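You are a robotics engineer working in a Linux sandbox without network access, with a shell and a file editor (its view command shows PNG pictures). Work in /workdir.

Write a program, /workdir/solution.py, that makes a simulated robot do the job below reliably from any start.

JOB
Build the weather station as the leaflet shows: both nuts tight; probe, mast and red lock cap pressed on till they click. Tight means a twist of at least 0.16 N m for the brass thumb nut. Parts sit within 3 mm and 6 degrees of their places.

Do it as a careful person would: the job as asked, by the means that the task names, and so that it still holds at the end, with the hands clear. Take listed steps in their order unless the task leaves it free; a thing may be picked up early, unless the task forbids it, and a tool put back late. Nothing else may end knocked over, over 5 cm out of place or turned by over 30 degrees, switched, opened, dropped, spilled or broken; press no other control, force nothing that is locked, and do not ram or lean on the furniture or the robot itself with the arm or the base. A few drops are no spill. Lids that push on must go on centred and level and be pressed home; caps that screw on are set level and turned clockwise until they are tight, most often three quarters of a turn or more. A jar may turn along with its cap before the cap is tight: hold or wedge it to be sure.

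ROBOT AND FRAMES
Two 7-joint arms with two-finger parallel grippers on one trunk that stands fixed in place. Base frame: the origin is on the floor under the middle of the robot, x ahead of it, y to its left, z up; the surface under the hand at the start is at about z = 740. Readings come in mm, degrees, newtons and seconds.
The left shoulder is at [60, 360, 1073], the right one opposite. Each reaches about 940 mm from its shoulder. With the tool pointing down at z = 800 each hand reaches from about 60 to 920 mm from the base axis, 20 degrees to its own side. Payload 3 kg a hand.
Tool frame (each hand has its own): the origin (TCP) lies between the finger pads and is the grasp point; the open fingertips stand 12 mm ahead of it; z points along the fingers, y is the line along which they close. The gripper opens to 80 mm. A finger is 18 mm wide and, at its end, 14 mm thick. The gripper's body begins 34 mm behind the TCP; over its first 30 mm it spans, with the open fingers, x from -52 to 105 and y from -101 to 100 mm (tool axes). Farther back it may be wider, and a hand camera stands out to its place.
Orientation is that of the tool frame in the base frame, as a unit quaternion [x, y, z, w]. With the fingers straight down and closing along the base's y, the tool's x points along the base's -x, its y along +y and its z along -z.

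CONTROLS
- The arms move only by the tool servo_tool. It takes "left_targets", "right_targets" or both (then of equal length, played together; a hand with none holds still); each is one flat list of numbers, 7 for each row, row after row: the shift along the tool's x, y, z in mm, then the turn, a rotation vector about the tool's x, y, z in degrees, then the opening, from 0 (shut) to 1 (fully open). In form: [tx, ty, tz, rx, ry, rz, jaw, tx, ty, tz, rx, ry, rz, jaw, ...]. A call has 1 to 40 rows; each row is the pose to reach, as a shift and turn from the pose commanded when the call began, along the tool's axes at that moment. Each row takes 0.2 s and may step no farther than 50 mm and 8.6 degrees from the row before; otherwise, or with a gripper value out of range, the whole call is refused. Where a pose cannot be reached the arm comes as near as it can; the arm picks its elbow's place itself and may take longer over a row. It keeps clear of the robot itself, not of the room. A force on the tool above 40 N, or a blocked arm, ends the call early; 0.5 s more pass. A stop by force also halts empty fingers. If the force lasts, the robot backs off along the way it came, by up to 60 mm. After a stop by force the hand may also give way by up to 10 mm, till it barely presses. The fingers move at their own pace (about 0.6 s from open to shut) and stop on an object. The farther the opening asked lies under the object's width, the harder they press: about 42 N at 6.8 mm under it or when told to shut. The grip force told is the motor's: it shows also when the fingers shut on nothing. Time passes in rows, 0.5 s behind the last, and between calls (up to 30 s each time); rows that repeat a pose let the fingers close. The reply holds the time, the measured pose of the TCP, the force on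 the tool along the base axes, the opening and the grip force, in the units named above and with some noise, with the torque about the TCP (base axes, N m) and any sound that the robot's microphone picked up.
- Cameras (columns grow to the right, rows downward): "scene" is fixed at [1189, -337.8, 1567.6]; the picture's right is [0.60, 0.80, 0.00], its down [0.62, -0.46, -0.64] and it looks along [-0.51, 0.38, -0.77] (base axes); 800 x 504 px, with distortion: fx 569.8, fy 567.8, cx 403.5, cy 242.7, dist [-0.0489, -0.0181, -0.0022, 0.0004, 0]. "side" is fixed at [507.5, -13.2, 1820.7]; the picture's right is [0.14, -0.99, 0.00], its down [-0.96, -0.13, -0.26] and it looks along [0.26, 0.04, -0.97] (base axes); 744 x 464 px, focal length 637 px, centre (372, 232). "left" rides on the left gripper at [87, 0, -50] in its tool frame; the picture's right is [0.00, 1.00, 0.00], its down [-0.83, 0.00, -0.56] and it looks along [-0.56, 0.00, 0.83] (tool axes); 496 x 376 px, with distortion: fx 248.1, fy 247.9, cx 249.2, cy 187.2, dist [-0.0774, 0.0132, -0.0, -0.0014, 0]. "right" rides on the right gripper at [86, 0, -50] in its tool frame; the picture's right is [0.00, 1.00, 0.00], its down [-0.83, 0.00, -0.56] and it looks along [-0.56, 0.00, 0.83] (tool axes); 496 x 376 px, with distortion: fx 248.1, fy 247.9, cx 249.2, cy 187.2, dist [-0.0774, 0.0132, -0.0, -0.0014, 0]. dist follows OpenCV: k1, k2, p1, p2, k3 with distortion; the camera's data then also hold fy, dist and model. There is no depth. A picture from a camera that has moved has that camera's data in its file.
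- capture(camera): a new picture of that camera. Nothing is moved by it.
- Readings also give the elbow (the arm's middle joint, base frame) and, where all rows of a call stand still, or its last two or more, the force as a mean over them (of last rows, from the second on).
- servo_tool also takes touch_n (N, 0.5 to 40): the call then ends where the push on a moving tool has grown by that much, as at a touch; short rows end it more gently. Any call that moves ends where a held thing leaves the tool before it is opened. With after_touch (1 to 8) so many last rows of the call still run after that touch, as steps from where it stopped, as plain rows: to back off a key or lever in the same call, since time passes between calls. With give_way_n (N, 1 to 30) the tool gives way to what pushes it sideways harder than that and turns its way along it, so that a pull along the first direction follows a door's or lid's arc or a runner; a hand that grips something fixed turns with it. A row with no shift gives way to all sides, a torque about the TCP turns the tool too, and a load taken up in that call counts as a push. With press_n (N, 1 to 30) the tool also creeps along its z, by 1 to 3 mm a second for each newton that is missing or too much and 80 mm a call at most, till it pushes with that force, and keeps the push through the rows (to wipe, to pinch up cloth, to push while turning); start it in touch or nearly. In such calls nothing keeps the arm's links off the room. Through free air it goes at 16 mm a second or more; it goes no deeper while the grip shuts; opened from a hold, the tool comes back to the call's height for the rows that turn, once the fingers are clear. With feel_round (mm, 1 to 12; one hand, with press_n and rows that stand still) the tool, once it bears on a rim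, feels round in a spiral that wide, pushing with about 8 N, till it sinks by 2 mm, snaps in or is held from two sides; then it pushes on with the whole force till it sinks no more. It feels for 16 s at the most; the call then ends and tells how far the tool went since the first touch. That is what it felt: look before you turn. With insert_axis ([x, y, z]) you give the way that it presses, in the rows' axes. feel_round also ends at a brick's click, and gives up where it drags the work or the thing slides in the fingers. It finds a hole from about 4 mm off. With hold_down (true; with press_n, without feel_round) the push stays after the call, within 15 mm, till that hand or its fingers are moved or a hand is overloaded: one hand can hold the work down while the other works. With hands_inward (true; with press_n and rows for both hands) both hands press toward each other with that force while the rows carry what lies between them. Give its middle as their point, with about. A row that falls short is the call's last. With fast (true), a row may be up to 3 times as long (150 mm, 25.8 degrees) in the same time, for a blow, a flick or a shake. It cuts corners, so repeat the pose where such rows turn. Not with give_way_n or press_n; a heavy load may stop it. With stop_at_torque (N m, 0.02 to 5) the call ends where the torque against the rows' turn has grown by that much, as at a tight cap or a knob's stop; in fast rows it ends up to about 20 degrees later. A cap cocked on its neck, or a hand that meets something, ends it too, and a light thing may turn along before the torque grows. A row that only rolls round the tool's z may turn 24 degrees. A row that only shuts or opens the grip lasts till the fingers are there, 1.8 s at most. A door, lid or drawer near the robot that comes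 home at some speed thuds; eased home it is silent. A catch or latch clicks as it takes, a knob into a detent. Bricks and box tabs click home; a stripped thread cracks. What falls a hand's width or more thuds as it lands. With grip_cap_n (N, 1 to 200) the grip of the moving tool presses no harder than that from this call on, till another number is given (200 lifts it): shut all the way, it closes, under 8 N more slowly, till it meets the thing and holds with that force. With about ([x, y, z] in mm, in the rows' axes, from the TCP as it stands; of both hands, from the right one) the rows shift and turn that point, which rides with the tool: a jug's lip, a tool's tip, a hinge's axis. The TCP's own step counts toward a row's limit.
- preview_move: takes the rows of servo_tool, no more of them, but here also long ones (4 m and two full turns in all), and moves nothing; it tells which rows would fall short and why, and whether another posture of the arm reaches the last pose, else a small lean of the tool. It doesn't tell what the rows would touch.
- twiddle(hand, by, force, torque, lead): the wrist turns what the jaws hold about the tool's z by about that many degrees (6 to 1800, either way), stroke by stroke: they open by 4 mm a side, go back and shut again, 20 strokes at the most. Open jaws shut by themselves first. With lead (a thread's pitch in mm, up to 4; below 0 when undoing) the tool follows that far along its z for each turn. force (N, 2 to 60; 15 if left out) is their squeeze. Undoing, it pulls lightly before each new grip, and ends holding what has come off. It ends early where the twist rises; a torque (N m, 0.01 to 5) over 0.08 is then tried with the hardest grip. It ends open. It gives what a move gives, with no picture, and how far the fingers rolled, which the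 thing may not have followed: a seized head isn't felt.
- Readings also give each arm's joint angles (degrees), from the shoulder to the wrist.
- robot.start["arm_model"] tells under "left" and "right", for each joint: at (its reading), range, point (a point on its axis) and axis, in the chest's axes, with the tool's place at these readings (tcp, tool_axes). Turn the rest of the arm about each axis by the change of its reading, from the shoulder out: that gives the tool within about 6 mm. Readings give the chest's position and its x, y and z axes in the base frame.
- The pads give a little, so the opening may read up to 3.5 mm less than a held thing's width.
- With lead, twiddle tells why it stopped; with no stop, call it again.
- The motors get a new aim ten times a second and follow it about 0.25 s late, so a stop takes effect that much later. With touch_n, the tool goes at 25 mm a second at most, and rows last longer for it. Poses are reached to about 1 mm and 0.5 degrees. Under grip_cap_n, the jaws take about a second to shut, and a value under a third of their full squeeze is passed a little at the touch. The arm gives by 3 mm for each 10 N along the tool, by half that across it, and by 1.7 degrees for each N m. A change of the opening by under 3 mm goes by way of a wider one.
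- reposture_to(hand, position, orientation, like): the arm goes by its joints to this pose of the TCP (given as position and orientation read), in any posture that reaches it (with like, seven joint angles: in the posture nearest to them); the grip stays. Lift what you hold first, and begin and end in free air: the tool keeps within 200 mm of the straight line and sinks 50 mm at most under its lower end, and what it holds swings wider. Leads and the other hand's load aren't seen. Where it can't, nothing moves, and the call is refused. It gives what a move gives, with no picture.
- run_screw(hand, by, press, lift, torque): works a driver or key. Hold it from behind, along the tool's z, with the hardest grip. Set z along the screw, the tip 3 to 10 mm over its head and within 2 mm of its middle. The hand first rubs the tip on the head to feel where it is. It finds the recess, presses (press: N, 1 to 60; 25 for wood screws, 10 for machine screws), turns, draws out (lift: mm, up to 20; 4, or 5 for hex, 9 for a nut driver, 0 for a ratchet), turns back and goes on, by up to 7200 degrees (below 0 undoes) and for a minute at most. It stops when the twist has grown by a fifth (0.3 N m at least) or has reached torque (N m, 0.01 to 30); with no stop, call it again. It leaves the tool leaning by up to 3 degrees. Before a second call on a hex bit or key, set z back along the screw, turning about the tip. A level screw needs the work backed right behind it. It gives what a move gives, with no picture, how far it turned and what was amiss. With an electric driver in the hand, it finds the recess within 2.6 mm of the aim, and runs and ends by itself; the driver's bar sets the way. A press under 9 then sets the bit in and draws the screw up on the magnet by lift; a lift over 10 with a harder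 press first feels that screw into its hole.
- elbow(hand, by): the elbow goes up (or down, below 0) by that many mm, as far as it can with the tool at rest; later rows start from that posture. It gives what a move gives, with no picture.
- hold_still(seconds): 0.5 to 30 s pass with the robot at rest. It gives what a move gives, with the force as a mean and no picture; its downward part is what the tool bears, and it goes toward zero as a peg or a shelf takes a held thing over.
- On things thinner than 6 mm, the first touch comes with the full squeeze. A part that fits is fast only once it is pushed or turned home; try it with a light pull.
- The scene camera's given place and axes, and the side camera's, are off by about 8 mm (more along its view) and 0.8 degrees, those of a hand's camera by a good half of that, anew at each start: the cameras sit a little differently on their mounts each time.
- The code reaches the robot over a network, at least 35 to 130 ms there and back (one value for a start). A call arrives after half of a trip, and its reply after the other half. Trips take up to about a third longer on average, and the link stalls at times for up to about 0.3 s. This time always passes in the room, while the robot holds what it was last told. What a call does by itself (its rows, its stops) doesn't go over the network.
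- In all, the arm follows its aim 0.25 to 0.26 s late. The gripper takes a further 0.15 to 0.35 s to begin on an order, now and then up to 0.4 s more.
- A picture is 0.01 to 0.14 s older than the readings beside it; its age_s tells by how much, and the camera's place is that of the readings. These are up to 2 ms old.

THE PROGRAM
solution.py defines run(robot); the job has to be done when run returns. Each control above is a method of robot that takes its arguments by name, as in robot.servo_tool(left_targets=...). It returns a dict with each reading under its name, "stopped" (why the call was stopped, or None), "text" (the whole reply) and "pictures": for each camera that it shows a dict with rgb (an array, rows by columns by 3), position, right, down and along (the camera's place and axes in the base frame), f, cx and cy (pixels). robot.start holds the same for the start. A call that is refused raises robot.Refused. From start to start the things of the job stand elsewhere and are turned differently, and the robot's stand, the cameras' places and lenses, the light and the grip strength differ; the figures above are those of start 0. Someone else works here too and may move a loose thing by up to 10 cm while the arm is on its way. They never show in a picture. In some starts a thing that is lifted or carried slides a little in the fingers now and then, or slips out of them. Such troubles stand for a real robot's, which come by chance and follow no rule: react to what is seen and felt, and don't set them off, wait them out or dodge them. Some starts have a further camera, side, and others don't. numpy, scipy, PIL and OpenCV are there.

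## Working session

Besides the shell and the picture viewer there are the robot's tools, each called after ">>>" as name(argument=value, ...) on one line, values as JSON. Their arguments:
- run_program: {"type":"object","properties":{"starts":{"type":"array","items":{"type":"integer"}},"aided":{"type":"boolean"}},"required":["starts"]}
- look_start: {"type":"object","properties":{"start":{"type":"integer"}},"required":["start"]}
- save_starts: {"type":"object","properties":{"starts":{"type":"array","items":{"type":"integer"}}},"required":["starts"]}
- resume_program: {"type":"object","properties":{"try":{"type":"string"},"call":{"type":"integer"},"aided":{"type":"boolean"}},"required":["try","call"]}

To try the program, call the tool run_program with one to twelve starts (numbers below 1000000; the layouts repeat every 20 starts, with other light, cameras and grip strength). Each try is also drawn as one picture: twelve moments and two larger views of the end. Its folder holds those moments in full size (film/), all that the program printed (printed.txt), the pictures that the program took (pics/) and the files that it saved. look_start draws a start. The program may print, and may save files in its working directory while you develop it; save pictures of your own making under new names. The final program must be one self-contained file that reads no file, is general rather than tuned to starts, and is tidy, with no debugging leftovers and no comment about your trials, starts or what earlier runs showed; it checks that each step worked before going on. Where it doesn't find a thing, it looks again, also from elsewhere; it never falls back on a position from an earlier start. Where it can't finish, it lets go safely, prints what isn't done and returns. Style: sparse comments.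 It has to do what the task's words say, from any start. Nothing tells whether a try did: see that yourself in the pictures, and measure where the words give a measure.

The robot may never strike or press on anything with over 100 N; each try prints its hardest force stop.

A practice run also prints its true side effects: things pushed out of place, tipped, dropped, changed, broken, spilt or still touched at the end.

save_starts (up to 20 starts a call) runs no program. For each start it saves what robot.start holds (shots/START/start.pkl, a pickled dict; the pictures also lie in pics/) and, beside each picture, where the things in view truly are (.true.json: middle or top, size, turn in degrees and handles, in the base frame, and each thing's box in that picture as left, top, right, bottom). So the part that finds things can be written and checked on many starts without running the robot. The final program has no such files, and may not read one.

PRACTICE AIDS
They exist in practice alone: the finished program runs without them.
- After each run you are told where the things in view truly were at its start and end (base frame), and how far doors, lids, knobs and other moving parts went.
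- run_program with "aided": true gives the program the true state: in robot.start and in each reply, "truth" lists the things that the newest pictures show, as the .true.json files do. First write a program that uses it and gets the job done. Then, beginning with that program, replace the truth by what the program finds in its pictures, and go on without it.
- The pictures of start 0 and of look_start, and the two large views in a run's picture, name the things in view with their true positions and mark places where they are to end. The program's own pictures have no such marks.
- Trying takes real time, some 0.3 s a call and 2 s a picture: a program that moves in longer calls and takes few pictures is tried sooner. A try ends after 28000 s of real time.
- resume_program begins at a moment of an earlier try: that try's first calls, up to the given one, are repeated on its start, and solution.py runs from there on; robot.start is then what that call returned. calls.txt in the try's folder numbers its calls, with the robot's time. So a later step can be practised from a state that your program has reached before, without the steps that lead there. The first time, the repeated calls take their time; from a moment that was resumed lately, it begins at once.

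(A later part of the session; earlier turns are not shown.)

```bash
cd /workdir; cat src/a_geom.py src/b_kit.py
```

```text
"""Builds the weather station: probe, louvre plates, roof, nuts, mast, bearing, hub, cups and cap.

The hand cameras are calibrated on the kit itself, and parts are found by fitting their outlines
to the pictures. Lengths are in mm, angles in degrees, poses are 4x4 matrices.
"""
import collections
import copy
import functools
import itertools

import cv2
import numpy as np
from numpy.linalg import inv, norm
from scipy.optimize import least_squares
from scipy.spatial import ConvexHull, cKDTree
from scipy.spatial.transform import Rotation

UP = np.array([0.0, 0.0, 1.0])


class Trouble(Exception):
    """A step did not work out."""


class Stuck(Exception):
    """There is no point in trying again."""


# ---------------------------------------------------------------- geometry

def frame(shift=(0, 0, 0), turn=(0, 0, 0)):
    pose = np.eye(4)
    pose[:3, :3] = Rotation.from_rotvec(turn, degrees=True).as_matrix()
    pose[:3, 3] = shift
    return pose


def at(x=0.0, y=0.0, z=0.0, yaw=0.0):
    return frame((x, y, z), (0, 0, yaw))


def tool_pose(position, yaw=0.0, lean=0.0):
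    """Fingers down, then leant towards the heading yaw; the camera trails behind."""
    return at(*position, yaw) @ frame(turn=(0, 180 - lean, 0))


def moved(pose, points):
    return points @ pose[:3, :3].T + pose[:3, 3]


def nudged(pose, shift=(0, 0, 0), turn=(0, 0, 0)):
    """The pose shifted, and turned about its own origin, along the base axes."""
    result = frame(pose[:3, 3] + shift, turn)
    result[:3, :3] = result[:3, :3] @ pose[:3, :3]
    return result


def turn_of(pose):
    return Rotation.from_matrix(pose[:3, :3]).as_rotvec(degrees=True)


def yaw_of(pose):
    return np.degrees(np.arctan2(pose[1, 0] - pose[0, 1], pose[0, 0] + pose[1, 1]))


def tilt_of(pose):
    return np.degrees(np.arccos(np.clip(pose[2, 2], -1, 1)))


def wrap(angle, period=360.0):
    return (angle + period / 2) % period - period / 2


def unit(vector):
    return vector / (norm(vector) + 1e-9)


def across(vector, axis):
    return vector - axis * (vector @ axis)


def limited(vector, length):
    return vector * min(1.0, length / (norm(vector) + 1e-9))


def at_height(pose, height):
    return nudged(pose, (height - pose[2, 3]) * UP)


def levelled(pose):
    return at(*pose[:3, 3], yaw_of(pose))


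def apart(a, b):
    """A distance between poses that counts a degree as a millimetre."""
    return norm(a[:3, 3] - b[:3, 3]) + np.degrees(np.arccos(np.clip(((a * b)[:3, :3].sum() - 1) / 2, -1, 1)))


def circle(radius, z, x=0.0, y=0.0):
    n = 4 * int(np.clip(2.5 + radius / 3, 3, 8))
    a = np.arange(n) * 2 * np.pi / n
    radius = radius / (1 - (np.pi / n) ** 2 / 3)
    return np.c_[x + radius * np.cos(a), y + radius * np.sin(a), np.full(n, z)]


def rounded(length, width, radius, z):
    ring = circle(radius, z)
    signs = [(1, 1), (-1, 1), (-1, -1), (1, -1)]
    quarter = len(ring) // 4
    return np.vstack([np.roll(ring, -i * quarter, 0)[:quarter + 1]
                      + [sx * (length / 2 - radius), sy * (width / 2 - radius), 0]
                      for i, (sx, sy) in enumerate(signs)])


def lathe(*profile, x=0.0):
    return np.vstack([circle(radius, z, x) for radius, z in profile])


def box(xs, ys, zs):
    return np.stack(np.meshgrid(xs, ys, zs, indexing='ij'), -1).reshape(-1, 3).astype(float)


def lattice(span, pitch=1.0, heights=(0,)):
    steps = np.arange(-span, span + pitch / 2, pitch)
    return box(steps, steps, heights)


def along(a, b, pitch=2.5):
    """Samples of the segment from a to b: point, direction and the length each stands for."""
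    length = norm(b - a)
    n = int(np.ceil(length / pitch))
    return [[*(a + (b - a) * (i + 0.5) / n), *((b - a) / length), length / n] for i in range(n)]


class Solid:
    """A convex piece, with samples of its edges and its skin."""

    def __init__(self, points, colour=None, drawn=True, rim_coloured=True):
        hull = ConvexHull(points)
        normals = hull.equations[:, :3]
        self.colour = colour
        self.planes = np.unique(hull.equations.round(5), axis=0)
        self.middle = (points.min(0) + points.max(0)) / 2
        self.radius = norm(points - self.middle, axis=1).max()
        self.edges = np.array([
            [*sample, *normals[i], *normals[j]]
            for i, corners in enumerate(hull.simplices) for k, j in enumerate(hull.neighbors[i])
            if drawn and j > i and normals[i] @ normals[j] < 0.9999
            for sample in along(*points[np.delete(corners, k)])]).reshape(-1, 13)
        a, b, c = points[hull.simplices].transpose(1, 0, 2)
        area = np.cumsum(norm(np.cross(b - a, c - a), axis=1)) / 2
        count = np.arange(int(area[-1] / 9) + 8) + 0.5
        face = np.searchsorted(area, count / len(count) * area[-1])
        u, v = np.sqrt(count * 0.7549 % 1)[:, None], (count * 0.5698 % 1)[:, None]
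        self.skin = a[face] * (1 - u) + b[face] * u * (1 - v) + c[face] * u * v
        self.normals = normals[face] * (rim_coloured | (np.abs(normals[face, 2:]) > 0.9))
        self.cloud = np.vstack([self.skin, points[hull.vertices]])

    def gap(self, points):
        return (points @ self.planes[:, :3].T + self.planes[:, 3]).max(1)

    def hides(self, points, eye, margin):
        start = points @ self.planes[:, :3].T + self.planes[:, 3] - margin
        rate = self.planes[:, :3] @ eye + self.planes[:, 3] - margin - start
        rate[np.abs(rate) < 1e-9] = 1e-9
        cut = -start / rate
        return np.where(rate < 0, cut, 0).max(1).clip(0) < np.where(rate > 0, cut, 1).min(1).clip(None, 1)


class Shape:
    """Convex pieces, and the lines that show on them (rims of holes and the like)."""

    def __init__(self, solids, marks=(), creased=False):
        self.solids = solids
        self.cloud = np.vstack([s.cloud for s in solids])
        self.middle = (self.cloud.min(0) + self.cloud.max(0)) / 2
        self.radius = norm(self.cloud - self.middle, axis=1).max()
        self.middles = np.array([s.middle for s in solids])
        self.radii = np.array([s.radius for s in solids])
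        self.edges = np.vstack([s.edges for s in solids])
        self.creases = creased & (np.abs((self.edges[:, 7:10] * self.edges[:, 10:]).sum(1)) < 0.01)
        self.marks = np.array([sample for loop in marks for a, b in zip(loop, np.roll(loop, -1, 0))
                               for sample in along(a, b)]).reshape(-1, 7)

    def outline(self, eye):
        sight = eye - self.edges[:, :3]
        one, other = ((sight * self.edges[:, i:i + 3]).sum(1) > 0 for i in (7, 10))
        return np.vstack([self.edges[(one != other) | (one & self.creases), :7], self.marks])

    def hides(self, points, eye, margin):
        hidden = np.zeros(len(points), bool)
        sight = points - eye
        towards = self.middles - eye
        aside = (towards ** 2).sum(1) - (sight @ towards.T) ** 2 / (sight ** 2).sum(1)[:, None]
        for solid, near in zip(self.solids, (aside < (self.radii + 2) ** 2).T):
            if near.any():
                hidden[near] |= solid.hides(points[near], eye, margin)
        return hidden

    def gap(self, points):
        least = 30.0
        for solid in self.solids:
            near = points[norm(points - solid.middle, axis=1) < solid.radius + least]
            if len(near):
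                least = min(least, solid.gap(near).min())
        return least


# ---------------------------------------------------------------- the kit and the hand

SPAN = 42.0         # rods, either side of the foot's middle
ROD_TOP = 139.0
SOCKET_RADIUS = 17.8
RODS = (-SPAN, SPAN)
THIRDS = (-120, 120, 0)
BOWL = frame((46.5, -6.1, 7), (-90, 0, 0))


def cup_bowl():
    return moved(BOWL, lathe(*[(17.8 * np.cos(a), 17.8 * np.sin(a)) for a in np.radians([0, 18, 36, 54, 72, 86])]))


def hub_socket(angle):
    square = np.array([(1, 1, 0), (-1, 1, 0), (-1, -1, 0), (1, -1, 0)]) * 4.05
    return moved(at(yaw=angle) @ at(SOCKET_RADIUS, 0, 12), square)


def louvre():
    return np.vstack([rounded(129.6, 57.8, 28.8, 0), rounded(129.6, 57.8, 28.8, 7.5), rounded(119, 47, 23.4, 12)])


SHAPES = {
    'foot': Shape(
        [Solid(np.vstack([rounded(149, 84.4, 9.6, z) for z in (0, 14)]), 'green', drawn=False),
         Solid(lathe((7.9, 14), (7.9, 28)))]
        + [Solid(lathe((2.9, 30), (2.9, ROD_TOP - 1), (1.8, ROD_TOP), x=x)) for x in RODS]
        + [Solid(lathe((6.5, 14), (6.5, 30), x=x), drawn=False) for x in RODS],
        [rounded(148.6, 84.2, 9.4, 14), circle(3.3, 28)]),
    'plate': Shape([Solid(louvre(), 'white')] + [Solid(lathe((7, 12), (7, 17), x=x), drawn=False) for x in RODS],
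                   [circle(12.8, z) for z in (0, 12)] + [circle(3.7, z, x) for x in RODS for z in (0, 17)]),
    'roof': Shape([Solid(louvre(), 'teal')],
                  [circle(radius, z, x) for radius, x in ((5.1, 0), (3.6, -SPAN), (3.6, SPAN)) for z in (0, 12)]),
    'nut': Shape([Solid(lathe((11.1, 0), (11.1, 13.3)), 'brass')], [circle(11.05, 13.3), circle(3.85, 13.3)]),
    'probe': Shape([Solid(lathe((7.5, 19.6), (7.5, 39.7), (4.9, 44)), 'brass'),
                    Solid(lathe((7.6, 0), (7.6, 19.6)), 'black'),
                    Solid(lathe((1.75, -12), (1.75, 0)))]),
    'mast': Shape([Solid(lathe((8.8, 0), (8.8, 40)), 'steel'),
                   Solid(lathe((3.6, 40), (3.6, 61.7))),
                   Solid(lathe((2.3, 61.7), (2.3, 69), (1.7, 70))),
                   Solid(lathe((4.5, -10), (4.5, 0)))]),
    'bearing': Shape([Solid(lathe((11, 0), (11, 7)), 'seal', rim_coloured=False)],
                     [circle(radius, 7) for radius in (4, 5.8, 9.34)]),
    'hub': Shape([Solid(lathe((25.7, 0), (25.7, 12)), 'orange')], [circle(4, 12)] + [hub_socket(a) for a in THIRDS]),
    'cup': Shape([Solid(cup_bowl(), 'black'),
                  Solid(box((-5.8, 5.8), (-5.8, 5.8), (0, 14)), 'black'),
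                  Solid(box((5.8, 30), (-2.6, 2.6), (4.8, 9.4)), 'black'),
                  Solid(box((-3.65, 3.65), (-3.65, 3.65), (-10, 0)), 'black')],
                 [moved(BOWL, circle(16.1, 0))], creased=True),
    'cap': Shape([Solid(lathe((6.6, 0), (7.45, 0.9), (7.45, 19.6), (5.2, 24)), 'red')]),
}

HOLDERS = {
    'probe': Shape([Solid(lathe((11, -14), (11, 0)), 'wood')]),
    'mast': Shape([Solid(lathe((12.9, -12), (12.9, 0)), 'wood')]),
    'bearing': Shape([Solid(box((-5.5, 5.5), (-16, 16), (-6, 0)), 'wood')]),
    'cup': Shape([Solid(box((-9.1, 9.1), (-9.1, 9.1), (-18, 0)), 'wood')]),
}

HOLDER_HEIGHT = {'probe': 14, 'mast': 12, 'bearing': 6, 'cup': 18}
BOARD = Shape([Solid(box((-420, 420), (-150, 150), (-9, 0)), drawn=False)], [rounded(828, 288, 5, 0)])
BOARD_RIM = Shape(BOARD.solids, [rounded(828, 288, 5, 0), rounded(840, 300, 9, 0), rounded(840, 300, 9, -9)])
CLICKING = ('probe', 'mast', 'cap')
REVERSIBLE = {'nut': 13.3, 'bearing': 7, 'hub': 12}     # either side may be up; their thickness
LOUVRES = ('plate', 'roof')
ROTOR = ('hub', 'cup')
COUNT = {'roof': 1, 'plate': 5, 'foot': 1, 'hub': 1, 'cup': 3, 'cap': 1, 'bearing': 1, 'probe': 1, 'mast': 1, 'nut': 2}
PERIOD = {'foot': 180, 'plate': 180, 'roof': 180, 'hub': 120, 'cup': 360}     # the others are round

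# The likeness from which on a part counts as seen; small and dark parts show fewer of their edges.
SURE = dict.fromkeys(COUNT, 0.3) | {'plate': 0.38, 'roof': 0.38, 'hub': 0.36, 'foot': 0.27, 'cup': 0.24, 'bearing': 0.19}

# Each colour is a measure of log(red / green), log(green / blue) and log brightness, taken
# relative to the mat, with the least value that a part of that colour shows.
COLOURS = {
    'white': (lambda a, b, v: v - 2 * np.maximum(b - 0.15, 0) - 2 * np.abs(a - 0.05), -0.9),
    'teal': (lambda a, b, v: -a, 0.3),
    'green': (lambda a, b, v: 4 * np.maximum(0.2 - np.abs(a + 0.2), 0), 0.1),
    'brass': (lambda a, b, v: b - 2 * np.maximum(a - 0.45, 0) + 2 * np.maximum(v - 0.5, 0), 0.25),
    'seal': (lambda a, b, v: a - b, 0.08),
    'red': (lambda a, b, v: a - b, 0.4),
    'orange': (lambda a, b, v: a + b / 2, 0.4),
    'black': (lambda a, b, v: -v, 0.2),
    'steel': (lambda a, b, v: 2 * np.minimum(a, 0.2) + np.minimum(-v, 0.5) - np.maximum(b - 0.4, 0), -0.6),
    'wood': (lambda a, b, v: a + b, 0.2),
}

FINGER = Shape([Solid(box((-9, 9), (0, 14), (-6, 12)), drawn=False),
                Solid(np.vstack([box((-9, 9), (9, 15.5), (-6,)), box((-10.5, 10.5), (18, 26.5), (-23, -36))]),
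                      drawn=False)])
PALM = Shape([Solid(np.vstack([box((-20, 20), (-101, 101), (-34,)), box((-27, 27), (-103, 103), (-67,)),
                               box((-32, 32), (-103, 103), (-105,))]), drawn=False),
              Solid(box((-52, -20), (-17, 17), (-45, -80)), drawn=False),
              Solid(box((72, 105), (-15, 15), (-34, -66)), drawn=False),
              Solid(np.vstack([box((25, 35), (-8, 8), (-78, -92)), box((80, 95), (-8, 8), (-55, -68))]), drawn=False),
              Solid(lathe((50, -100), (55, -260)), drawn=False)])


def finger_poses(tool, opening):
    return [tool @ at(0, opening / 2), tool @ at(0, -opening / 2, 0, 180)]


def hand_parts(tool, opening):
    return [Part('palm', tool, PALM)] + [Part('finger', pose, FINGER) for pose in finger_poses(tool, opening)]


class Part:
    def __init__(self, kind, pose, shape=None):
        self.kind = kind
        self.pose = pose
        self.shape = shape or SHAPES[kind]

    @property
    def position(self):
        return self.pose[:3, 3]

    @property
    def middle(self):
        return moved(self.pose, self.shape.middle)

    def cloud(self):
        return moved(self.pose, self.shape.cloud)


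def holder_of(part):
    return Part('holder', levelled(part.pose), HOLDERS[part.kind])


def ground(board, points):
    """The height of the mat or, beside it, of the table under the points."""
    return board[2, 3] - 9 * (np.abs(moved(inv(board), points)[..., :2]) > (421, 151)).any(-1)


def on_table(board, points):
    """Which points lie over the table, short of the leaflet."""
    x, y, _ = moved(inv(board), points).T
    return (np.abs(x) < 560) & (y > -205) & (y < 180)


def clearance(board, part):
    cloud = part.cloud()
    return (cloud[:, 2] - ground(board, cloud)).min()
```

```bash
cd /workdir; cat src/c_view.py
```

```text
# ---------------------------------------------------------------- pictures

def camera_pose(picture):
    pose = frame(picture['position'])
    axes = np.array([picture['right'], picture['down'], picture['along']]).T
    pose[:3, :3] = Rotation.from_matrix(axes).as_matrix()
    return pose


class Camera:
    """A hand camera: its given mount, and the correction found by calibration."""

    def __init__(self, mount):
        self.mount = mount
        self.grey = None
        self.correct(np.zeros(9))

    def correct(self, fix):
        self.fix = fix      # shift, turn, then cx, cy and f
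        self.offset = frame(fix[:3], fix[3:6])


class View:
    def __init__(self, picture, camera, tool, opening):
        self.camera = camera
        self.tool = tool
        self.given = tool @ camera.mount
        self.fingers = [Part('finger', pose, FINGER) for pose in finger_poses(self.tool, opening)]
        self.focal = np.array([picture['f'], picture.get('fy', picture['f'])], float)
        self.centre = np.array([picture['cx'], picture['cy']]) - 0.5
        self.dist = np.array(picture.get('dist', [0] * 5), float)
        self.rgb = cv2.GaussianBlur(np.asarray(picture['rgb'], np.float32), (0, 0), 0.7)
        self.size = np.array(self.rgb.shape[1::-1])
        if camera.grey is None:
            camera.grey = np.median(self.rgb[50:240, 60:-60].reshape(-1, 3), 0)
        soft = np.log(cv2.GaussianBlur(self.rgb, (0, 0), 0.6) + 20)
        gx, gy = (cv2.Sobel(soft, -1, dx, 1 - dx) / 8 for dx in (1, 0))
        xx, yy, xy = (gx * gx).sum(2), (gy * gy).sum(2), (gx * gy).sum(2)
        scale = cv2.dilate(xx + yy, np.ones((5, 5))) + 0.04 ** 2
        self.grain = np.dstack([xx - yy, 2 * xy]) / scale[..., None]

    @property
    def pose(self):
        return self.given @ self.camera.offset

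    @property
    def eye(self):
        return self.pose[:3, 3]

    def project(self, points):
        pose, fix = self.pose, self.camera.fix
        local = (points - pose[:3, 3]) @ pose[:3, :3]
        depth = np.maximum(local[..., 2], 1)
        x, y = (local[..., 0] / depth).clip(-2, 2), (local[..., 1] / depth).clip(-2, 2)
        k1, k2, p1, p2, _ = self.dist
        r2 = np.minimum(x * x + y * y, 2.5)
        gain = 1 + k1 * r2 + k2 * r2 * r2
        flat = np.stack([x * gain + 2 * p1 * x * y + p2 * (r2 + 2 * x * x),
                         y * gain + 2 * p2 * x * y + p1 * (r2 + 2 * y * y)], -1)
        return flat * (self.focal + fix[8]) + self.centre + fix[6:8]

    def sample(self, image, pixels):
        columns, rows = np.rint(pixels).astype(int).clip(0, self.size - 1).T
        return image[rows.T, columns.T]

    def tint(self, colour, pixels):
        logs = np.log(self.sample(self.rgb, pixels) / self.camera.grey + 0.08)
        return COLOURS[colour][0](logs[..., 0] - logs[..., 1], logs[..., 1] - logs[..., 2], logs.max(-1))

    def sees(self, points, things=()):
        """Which points lie in the picture, behind neither the hand nor the things."""
        pixels = self.project(points)
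        eye = self.eye
        seen = ((pixels > 4) & (pixels < self.size - [5, 16])).all(1)
        seen &= (points - eye) @ self.pose[:3, 2] > 15
        if not seen.any():
            return seen
        blockers = self.fingers + list(things)
        sight = points[seen] - eye
        towards = np.array([thing.middle for thing in blockers]) - eye
        aside = (towards ** 2).sum(1) - ((sight @ towards.T) ** 2 / (sight ** 2).sum(1)[:, None]).max(0)
        for thing, squared in zip(blockers, aside):
            if squared < (thing.shape.radius + 2) ** 2:
                back = inv(thing.pose)
                margin = 1.5 if thing.kind == 'finger' else -0.4
                seen[seen] = ~thing.shape.hides(moved(back, points[seen]), moved(back, eye), margin)
        return seen

    def outline(self, part, things=()):
        """The part's visible edge points, their normals in the picture and their lengths in pixels."""
        edges = part.shape.outline(moved(inv(part.pose), self.eye))
        points = moved(part.pose, edges[:, :3])
        seen = self.sees(points, [part] + [t for t in things if t is not part])
        points, edges = points[seen], edges[seen]
        run = (self.project(points + 0.1 * edges[:, 3:6] @ part.pose[:3, :3].T) - self.project(points)) * 10
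        length = norm(run, axis=1) + 1e-9
        return points, run[:, ::-1] * [1, -1] / length[:, None], length * edges[:, 6]

    def edge_match(self, points, normals, weights):
        """How well edges of the picture run along the points; these may come in batches."""
        double = np.c_[normals[:, 0] ** 2 - normals[:, 1] ** 2, 2 * normals[:, 0] * normals[:, 1]]
        match = (self.sample(self.grain, self.project(points)) * double).sum(-1)
        return match @ weights

    def blurred_without(self, things):
        """A copy for a rough search, less the edges that the known things explain."""
        known = np.zeros(self.grain.shape[:2], np.uint8)
        for thing in things:
            for pixel in np.rint(self.project(self.outline(thing, things)[0])).astype(int):
                cv2.circle(known, pixel.tolist(), 2, 1, -1)
            for solid in thing.shape.solids:
                points = moved(thing.pose, solid.cloud)
                if solid.colour and ((points - self.eye) @ self.pose[:3, 2]).min() > 15:
                    cv2.polylines(known, [cv2.convexHull(np.rint(self.project(points)).astype(np.int32))], True, 1, 5)
        twin = copy.copy(self)
        twin.grain = cv2.GaussianBlur(self.grain * (1 - 0.9 * known[..., None]), (0, 0), 1.5)
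        return twin

    def find_edges(self, pixels, normals, reach):
        """The distance along each normal to the best edge within reach, and its contrast."""
        steps = np.arange(-np.ceil(reach) - 1.5, np.ceil(reach) + 1.6, 0.5)
        line = (pixels[:, None] + normals[:, None] * steps[:, None]).astype(np.float32)
        profile = cv2.remap(self.rgb, line[..., 0], line[..., 1], cv2.INTER_CUBIC,
                            borderMode=cv2.BORDER_REPLICATE)
        slope = norm(profile[:, 2:] - profile[:, :-2], axis=2)
        left, mid, right = slope[:, :-2], slope[:, 1:-1], slope[:, 2:]
        steps = steps[2:-2]
        contrast = mid * ((mid >= left) & (mid > right)) / (profile[:, 2:-2].mean(2) + 20)
        best = np.arange(len(pixels)), np.argmax(np.sqrt(contrast) * np.exp(-0.5 * (steps / reach) ** 2), 1)
        bend = np.minimum(left[best] - 2 * mid[best] + right[best], -1e-6)
        return steps[best[1]] + (0.25 * (left[best] - right[best]) / bend).clip(-0.5, 0.5), contrast[best]


FLAT = np.eye(6)[[0, 1, 5]]     # freedoms: shifts in mm, then turns in degrees, along the base axes
SLIDE = np.eye(6)[:2]
FREE = np.eye(6)
FIX_SPREAD = np.array([6, 6, 6, 0.7, 0.7, 0.7, 1.5, 1.5, 1.0])


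class Body:
    """Parts that move as one during a fit; each row of freedoms is a motion of one expected spread."""

    def __init__(self, parts, freedoms):
        self.parts = parts
        self.freedoms = np.asarray(freedoms, float).reshape(-1, 6)
        self.travel = np.zeros(len(self.freedoms))

    def step(self, amounts):
        self.travel += amounts
        motion = amounts @ self.freedoms
        change = nudged(self.parts[0].pose, motion[:3], motion[3:]) @ inv(self.parts[0].pose)
        for part in self.parts:
            part.pose = change @ part.pose


def fit(views, bodies, things=(), reaches=(3, 2, 1.5, 1.5), camera=None, rise=0.0):
    """Moves the bodies until their outlines lie on the pictures' edges; returns the share that do.

    With a camera, its correction is fitted as well, and the bodies' common height within about rise.
    """
    ends = np.cumsum([0] + [len(body.freedoms) for body in bodies])
    share = 0.0
    for reach in reaches:
        rows, misses, weights = [], [], []
        for view, (i, body) in itertools.product(views, enumerate(bodies)):
            for part in body.parts:
                points, normals, lengths = view.outline(part, things)
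                if len(points) < 4:
                    continue
                pixels = view.project(points)
                miss, contrast = view.find_edges(pixels, normals, reach)
                pull = np.stack([((view.project(points + 0.05 * axis) - pixels) * normals).sum(1) * 20
                                 for axis in np.eye(3)], 1)
                swing = np.radians(np.cross(points - body.parts[0].position, pull))
                row = np.zeros((len(points), ends[-1] + (10 if camera else 0)))
                row[:, ends[i]:ends[i + 1]] = np.c_[pull, swing] @ body.freedoms.T
                if camera:
                    axes = view.pose[:3, :3]
                    zoom = ((pixels - view.centre) / view.focal * normals).sum(1)
                    row[:, -10:-1] = FIX_SPREAD * np.c_[
                        -pull @ axes, -np.radians(np.cross(points - view.eye, pull)) @ axes, normals, zoom]
                    row[:, -1] = pull[:, 2] * rise
                rows.append(row)
                misses.append(np.where(contrast > 0.04, miss, 99))
                weights.append(np.c_[lengths, np.minimum(lengths, 3) * np.minimum(contrast / 0.2, 1)])
        if not rows:
            return 0.0
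        rows, misses, (lengths, weights) = np.vstack(rows), np.concatenate(misses), np.vstack(weights).T
        prior = np.concatenate([body.travel for body in bodies]
                               + ([camera.fix / FIX_SPREAD, [0]] if camera else []))
        step = np.zeros(len(prior))
        for _ in range(6):
            trust = weights / (1 + ((misses - rows @ step) / (0.2 + reach / 4)) ** 2) ** 2
            step = np.linalg.solve(rows.T @ (rows * trust[:, None]) + np.eye(len(step)),
                                   rows.T @ (trust * misses) - prior)
        for i, body in enumerate(bodies):
            body.step(step[ends[i]:ends[i + 1]])
        if camera:
            camera.correct(camera.fix + step[-10:-1] * FIX_SPREAD)
            for part in (part for body in bodies for part in body.parts):
                part.pose = nudged(part.pose, step[-1] * rise * UP)
        share = lengths @ (np.abs(misses - rows @ step) < 1.0) / lengths.sum()
    return share


def hunt(views, parts, shifts, things=(), yaws=(0,), pivot=None):
    """Shifts the parts, and turns them about the pivot's z, to where their outlines match best; returns the match."""
    pivot = at(*parts[0].position) if pivot is None else pivot
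    start = [part.pose for part in parts]
    best, best_change = -1.0, np.eye(4)
    for yaw in yaws:
        change = pivot @ at(yaw=yaw) @ inv(pivot)
        for part, pose in zip(parts, start):
            part.pose = change @ pose
        match, length = np.zeros(len(shifts)), 0.0
        for view in views:
            points, normals, lengths = map(np.concatenate, zip(*[view.outline(p, [*parts, *things]) for p in parts]))
            if lengths.sum() > 25:
                some = slice(None, None, 1 + len(points) // 120)
                weights = lengths[some] * lengths.sum() / lengths[some].sum()
                match += view.edge_match(points[some] + shifts[:, None], normals[some], weights)
                length += lengths.sum()
        if length and match.max() / length > best:
            best, best_change = match.max() / length, frame(shifts[match.argmax()]) @ change
    for part, pose in zip(parts, start):
        part.pose = best_change @ pose
    return best


def calibrate(camera, views, parts, rise):
    """Corrects the camera's mount from views of the same parts; returns the change in their height."""
    sightings = []
    for view, (i, part) in itertools.product(views, enumerate(parts)):
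        trial = Part(part.kind, part.pose)
        if view.sees(part.middle[None])[0] and hunt([view], [trial], lattice(20)) > 0.35:
            sightings.append((view, i, part.middle, view.project(trial.middle)))
    if len(sightings) < 8:
        raise Trouble('too few parts in view to calibrate the camera')

    def misses(x):
        camera.correct(np.r_[x[:3], np.zeros(6)])
        shifts = np.c_[x[4:].reshape(-1, 2), np.full(len(parts), x[3] * rise / 8)]
        return np.concatenate([view.project(middle + shifts[i]) - pixel for view, i, middle, pixel in sightings]
                              + [x / 8])

    height = parts[0].position[2]
    x = least_squares(misses, np.zeros(4 + 2 * len(parts)), loss='soft_l1').x
    x = least_squares(misses, x, loss='cauchy').x
    camera.correct(np.r_[x[:3], np.zeros(6)])
    for part, shift in zip(parts, x[4:].reshape(-1, 2)):
        part.pose = nudged(part.pose, (*shift, x[3] * rise / 8))
    share = fit(views, [Body([part], FLAT * 5) for part in parts], parts, (4, 3, 2, 1.5, 1.5), camera, rise)
    if share < 0.5:
        raise Trouble('the camera could not be calibrated')
    return parts[0].position[2] - height


def likeness(views, parts, things=(), by_colour=True):
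    """How well the pictures show the parts where they are posed, 0 to 1; None if they are out of sight."""
    matched = length = 0.0
    tints = {}
    for view, part in itertools.product(views, parts):
        points, normals, lengths = view.outline(part, [*parts, *things])
        matched += view.edge_match(points, normals, lengths) if len(points) else 0
        length += lengths.sum()
        for solid in (solid for solid in part.shape.solids if solid.colour and by_colour and len(parts) < 3):
            some = slice(None, None, 1 + len(solid.skin) // 120)
            points = moved(part.pose, solid.skin[some])
            sight = view.eye - points
            points = points[(solid.normals[some] @ part.pose[:3, :3].T * sight).sum(1) > 0.5 * norm(sight, axis=1)]
            points = points[view.sees(points, [*parts, *things])]
            tints.setdefault(solid.colour, []).extend(view.tint(solid.colour, view.project(points)))
    if length < 40:
        return None
    if any(len(values) > 4 and np.percentile(values, 60) < COLOURS[colour][1] for colour, values in tints.items()):
        return 0.0
    return matched / length


def spots(view, part, middle, reach, things, count):
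    """Poses about middle, turned and slid from the part's, where its colour stands out in its shape."""
    colour = part.shape.solids[0].colour
    centre = moved(part.pose, part.shape.middles[0])
    pieces = [moved(part.pose, s.cloud) - centre for s in part.shape.solids if s.colour == colour]
    whole = np.vstack(pieces)
    pitch = np.clip(part.shape.radius / 14, 2, 4)
    half = int(norm(whole[:, :2], axis=1).max() / pitch) + 5
    aim = (view.eye + 180 * view.pose[:3, 2])[:2]
    low, high = np.maximum(np.subtract(middle, reach), aim - 190), np.minimum(np.add(middle, reach), aim + 190)
    if (low >= high).any():
        return []
    xs, ys = (np.arange(a - half * pitch, b + half * pitch, pitch) for a, b in zip(low, high))
    grid = box(xs, ys, (centre[2],))
    seen = view.sees(grid + (grid - view.eye) / 2, things).reshape(len(xs), -1).astype(np.float32)
    tint = view.tint(colour, view.project(grid)).reshape(seen.shape).astype(np.float32) * seen
    if tilt_of(part.pose) % 175 > 5:
        yaws = np.arange(0, 360, 10)
    else:
        yaws = np.arange(0, 1 if part.kind == 'hub' else PERIOD.get(part.kind, 1), 10)
    scores = []
    for yaw in yaws:
        inside = np.zeros((2 * half + 1,) * 2, np.float32)
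        for piece in pieces:
            corners = np.rint(moved(at(yaw=yaw), piece)[:, 1::-1] / pitch).astype(np.int32) + half
            cv2.fillConvexPoly(inside, cv2.convexHull(corners), 1)
        means = []
        for mask in (inside, cv2.dilate(inside, np.ones((7, 7))) - inside):
            total, cover = (cv2.filter2D(image, -1, mask / mask.sum(), borderType=cv2.BORDER_CONSTANT)
                            for image in (tint, seen))
            means.append(np.where(cover > 0.3, total / (np.abs(cover) + 1e-6), np.nan))
        scores.append(np.nan_to_num(means[0] - means[1]))
    score, turn = np.max(scores, 0), np.argmax(scores, 0)
    score[:half] = score[-half:] = score[:, :half] = score[:, -half:] = 0
    poses = []
    while len(poses) < count and score.max() > 0.1:
        i, j = np.unravel_index(score.argmax(), score.shape)
        poses.append(at(xs[i], ys[j], 0, yaws[turn[i, j]]) @ at(*-centre[:2]) @ part.pose)
        score[np.hypot(xs[:, None] - xs[i], ys - ys[j]) < max(16, 0.8 * np.ptp(whole, axis=0)[:2].min())] = 0
    return poses


def overlaps(part, things):
    core = moved(part.pose, np.vstack([part.shape.middles[:1], part.shape.cloud[::4]]))
    return any(thing.shape.gap(moved(inv(thing.pose), core)) < -2.5 for thing in things)


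def find(views, kind, rest, middle, reach, things, count=1):
    """Candidates (likeness, part) for count parts of that kind lying as rest does, best first."""
    in_holder = kind in HOLDERS and kind != 'bearing' and tilt_of(rest) < 5
    found = []
    for view in views:
        sure = [part for score, part in found if score > 0.35]
        if len(sure) >= count:
            break
        for pose in spots(view, Part(kind, rest), middle, reach, [*things, *sure], count - len(sure) + 2):
            parts = [Part(kind, pose)]
            parts += [holder_of(parts[0])] if in_holder else []
            if kind == 'hub':
                hunt([view], parts, lattice(6), things, range(0, 120, 5))
            elif kind in PERIOD or tilt_of(rest) > 5:
                hunt([view], parts, lattice(9, 1.5), things, range(-9, 10, 3))
            else:
                hunt([view], parts, lattice(20 if in_holder else 3 if kind == 'bearing' else 8), things)
            if (likeness([view], parts, things) or 0) > 0.15:
                fit(views, [Body(parts, FLAT * 4)], things, (3, 1.5))
                score = likeness(views, parts, things) or 0.0
                rivals = [item for item in found if overlaps(parts[0], [item[1]])]
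                if score > max([0.15] + [item[0] for item in rivals]) and not overlaps(parts[0], things):
                    found = [item for item in found if item not in rivals] + [(score, parts[0])]
    return sorted(found, key=lambda item: -item[0])


def resting_poses(kind):
    """The ways in which a part lies on a level surface at height 0."""
    x, y, z = np.eye(3)
    downs = {'plate': (-z, z), 'roof': (-z, z), 'cup': (-y, y), 'hub': (-z,), 'probe': (x,), 'mast': (x, -z),
             'cap': (-z, x, z), 'nut': (-z, x, unit(x - z))}.get(kind, (-z, x))
    cloud = SHAPES[kind].cloud
    faces = ConvexHull(cloud).equations
    poses = []
    for down in downs:
        if kind in PERIOD:
            down = max(faces[faces[:, :3] @ down > 0.92], key=lambda face: face[:3] @ cloud.mean(0) + face[3])[:3]
        axis = np.cross(down, -UP) + 1e-6 * x
        pose = frame(turn=unit(axis) * np.degrees(np.arccos(np.clip(-down[2], -1, 1))))
        poses.append(nudged(pose, -moved(pose, cloud)[:, 2].min() * UP))
    return poses


def turned(part, turn):
    """The part's pose after a turn about its middle, along its own axes."""
    return part.pose @ frame(part.shape.middle, turn) @ frame(-part.shape.middle)


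def tumble(views, part, board, things):
    """Tips and shifts the part, in ever smaller steps, for as long as its outline matches better."""
    def settle(trial, span, pitch):
        rise = -clearance(board, trial)
        heights = np.arange(max(rise - 1, -2 * span), max(rise, 0) + 2 * span, pitch)
        return hunt(views, [trial], lattice(span, pitch, heights), things)

    best = settle(part, 12, 2.4)
    axes = np.eye(3)[:3 if part.kind in PERIOD else 2]
    for angle in np.array([1, 1, 0.5, 0.5, 0.25]) * min(28, 900 / part.shape.radius):
        for axis in axes:
            for trial in [Part(part.kind, turned(part, axis * angle * way)) for way in (1, -1)]:
                score = settle(trial, 4, 2)
                if score > best:
                    best, part.pose = score, trial.pose


def tidy_pose(part):
    """Of the poses that a symmetric part cannot be told apart in, the one that is easiest to plan with."""
    pose = part.pose
    if part.kind in REVERSIBLE and pose[2, 2] < 0:
        pose = pose @ frame((0, 0, REVERSIBLE[part.kind]), (180, 0, 0))
    if part.kind not in PERIOD:
        pose = pose @ at(yaw=np.degrees(np.arctan2(pose[2, 1], pose[2, 0])))
    return pose


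def oddities(views, board, middle, reach, things, count):
    """Points about middle where the views show edges that nothing known explains."""
    steps = np.arange(-reach, reach, 4)
    grid = box(middle[0] + steps, middle[1] + steps, (0,))
    grid[:, 2] = ground(board, grid) + 7
    total = cover = 0
    for view in views:
        seen = (view.sees(grid, things) & on_table(board, grid)).reshape(len(steps), -1).astype(np.float32)
        edges = norm(view.sample(view.grain, view.project(grid)), axis=1).reshape(seen.shape)
        total = total + cv2.GaussianBlur(edges * seen, (0, 0), 2)
        cover = cover + cv2.GaussianBlur(seen, (0, 0), 2)
    score, points = (total / (cover + 0.6)).ravel(), []
    while len(points) < count and score.max() > 0.03:
        points.append(grid[score.argmax()])
        score[norm(grid - points[-1], axis=1) < 28] = 0
    return points


def lies_freely(part, board, things):
    """Whether the part rests on something without sinking into anything."""
    cloud = part.cloud()
    propped = any(thing.shape.gap(moved(inv(thing.pose), cloud)) < 3 for thing in things)
    return (-3 < clearance(board, part) < (200 if propped else 3) and not overlaps(part, things)
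            and on_table(board, cloud.mean(0)))


def rough_poses(views, rough, kind, middle, reach, board, things):
    """Yields resting poses of the kind, fitted loosely to whatever stands out about middle."""
    shape, rests = SHAPES[kind], resting_poses(kind)
    lying = Part(kind, nudged(rests[0], board[2, 3] * UP))
    points = [moved(pose, shape.middles[0]) for view in views for pose in spots(view, lying, middle, reach, things, 3)]
    points += oddities(rough, board, middle, reach, things, 5) if shape.radius < 50 else []
    for (i, point), rest in itertools.product(enumerate(points), rests):
        if on_table(board, point) and all(norm((point - other)[:2]) > 9 for other in points[:i]):
            plane = at(*point[:2], ground(board, point))
            for quarter in range(0, PERIOD.get(kind, 1) if abs(rest[2, 2]) > 0.99 else 360, 90):
                part = Part(kind, plane @ at(*-moved(rest, shape.middles[0])[:2]) @ rest)
                yaws = range(quarter, quarter + 90, 15 if shape.radius < 50 else 9)
                hunt(rough, [part], lattice(12, 3, (0, 7, 14)), things, yaws, plane)
                yield part.pose


def find_fallen(views, kind, middle, reach, board, things, guesses=(), shelves=()):
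    """The (likeness, part) that best shows a part of that kind lying in any way about middle.

    Shelves are points on other things that it may have landed on.
    """
    rough = [view.blurred_without([*things, Part('board', board, BOARD_RIM)]) for view in views]
    poses = [*guesses, *rough_poses(views, rough, kind, middle, reach, board, things)]
    for shelf in shelves:
        poses += rough_poses([], rough, kind, shelf[:2], 64, at_height(board, shelf[2]), things)
    starts = [Part(kind, pose) for pose in poses]
    scores = [hunt(rough, [part], lattice(3, 1.5, (0, 3, 6)), things, (-5, 0, 5),
                   at(*moved(part.pose, part.shape.middles[0]))) for part in starts]
    say('    starts', len(starts), [(round(float(scores[i]), 2), starts[i].middle.round().tolist()) for i in np.argsort(scores)[::-1][:5]])  # DEV
    tried, found = [], [(0.0, None)]
    for start in (starts[i] for i in np.argsort(scores)[::-1]):
        if len(tried) < 8 and all(apart(start.pose, pose) > 25 for pose in tried) and likeness(views, [start], things):
            tried.append(start.pose)
            for flip in (0, 180) if kind in LOUVRES else (0,):
                part = Part(kind, turned(start, (flip, 0, 0)))
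                tumble(rough, part, board, things)
                start.pose = part.pose = tidy_pose(part)
                fit(views, [Body([part], FREE * [3, 3, 3, 6, 6, 6])], things)
                part.pose = tidy_pose(part)
                if lies_freely(part, board, things):
                    found.append((likeness(views, [part], things) or 0.0, part))
                say('    try', round(likeness(views, [part], things) or 0, 2), part.middle.round(), round(tilt_of(part.pose)), round(clearance(board, part), 1), found[-1][1] is part)  # DEV
    return max(found, key=lambda item: item[0])


def find_threaded(views, kind, seats, entry, board, things):
    """The (likeness, part) that best shows a part of that kind on one of the seats, or caught on the way down."""
    trials = [Part(kind, nudged(seat, height * UP)) for seat in seats for height in np.arange(0, entry + 3, 3)]
    level = max(trials, key=lambda trial: hunt(views, [trial], lattice(1), things))
    tipped = Part(kind, level.pose)
    tumble([view.blurred_without(things) for view in views], tipped, board, things)
    found = []
    for doubt, part in ((0, level), (0.04, tipped)):
        fit(views, [Body([part], FREE * [1, 1, 2, 4, 4, 2])], things)
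        found.append(((likeness(views, [part], things) or 0.0) - doubt, part))
    return max(found, key=lambda item: item[0])
```

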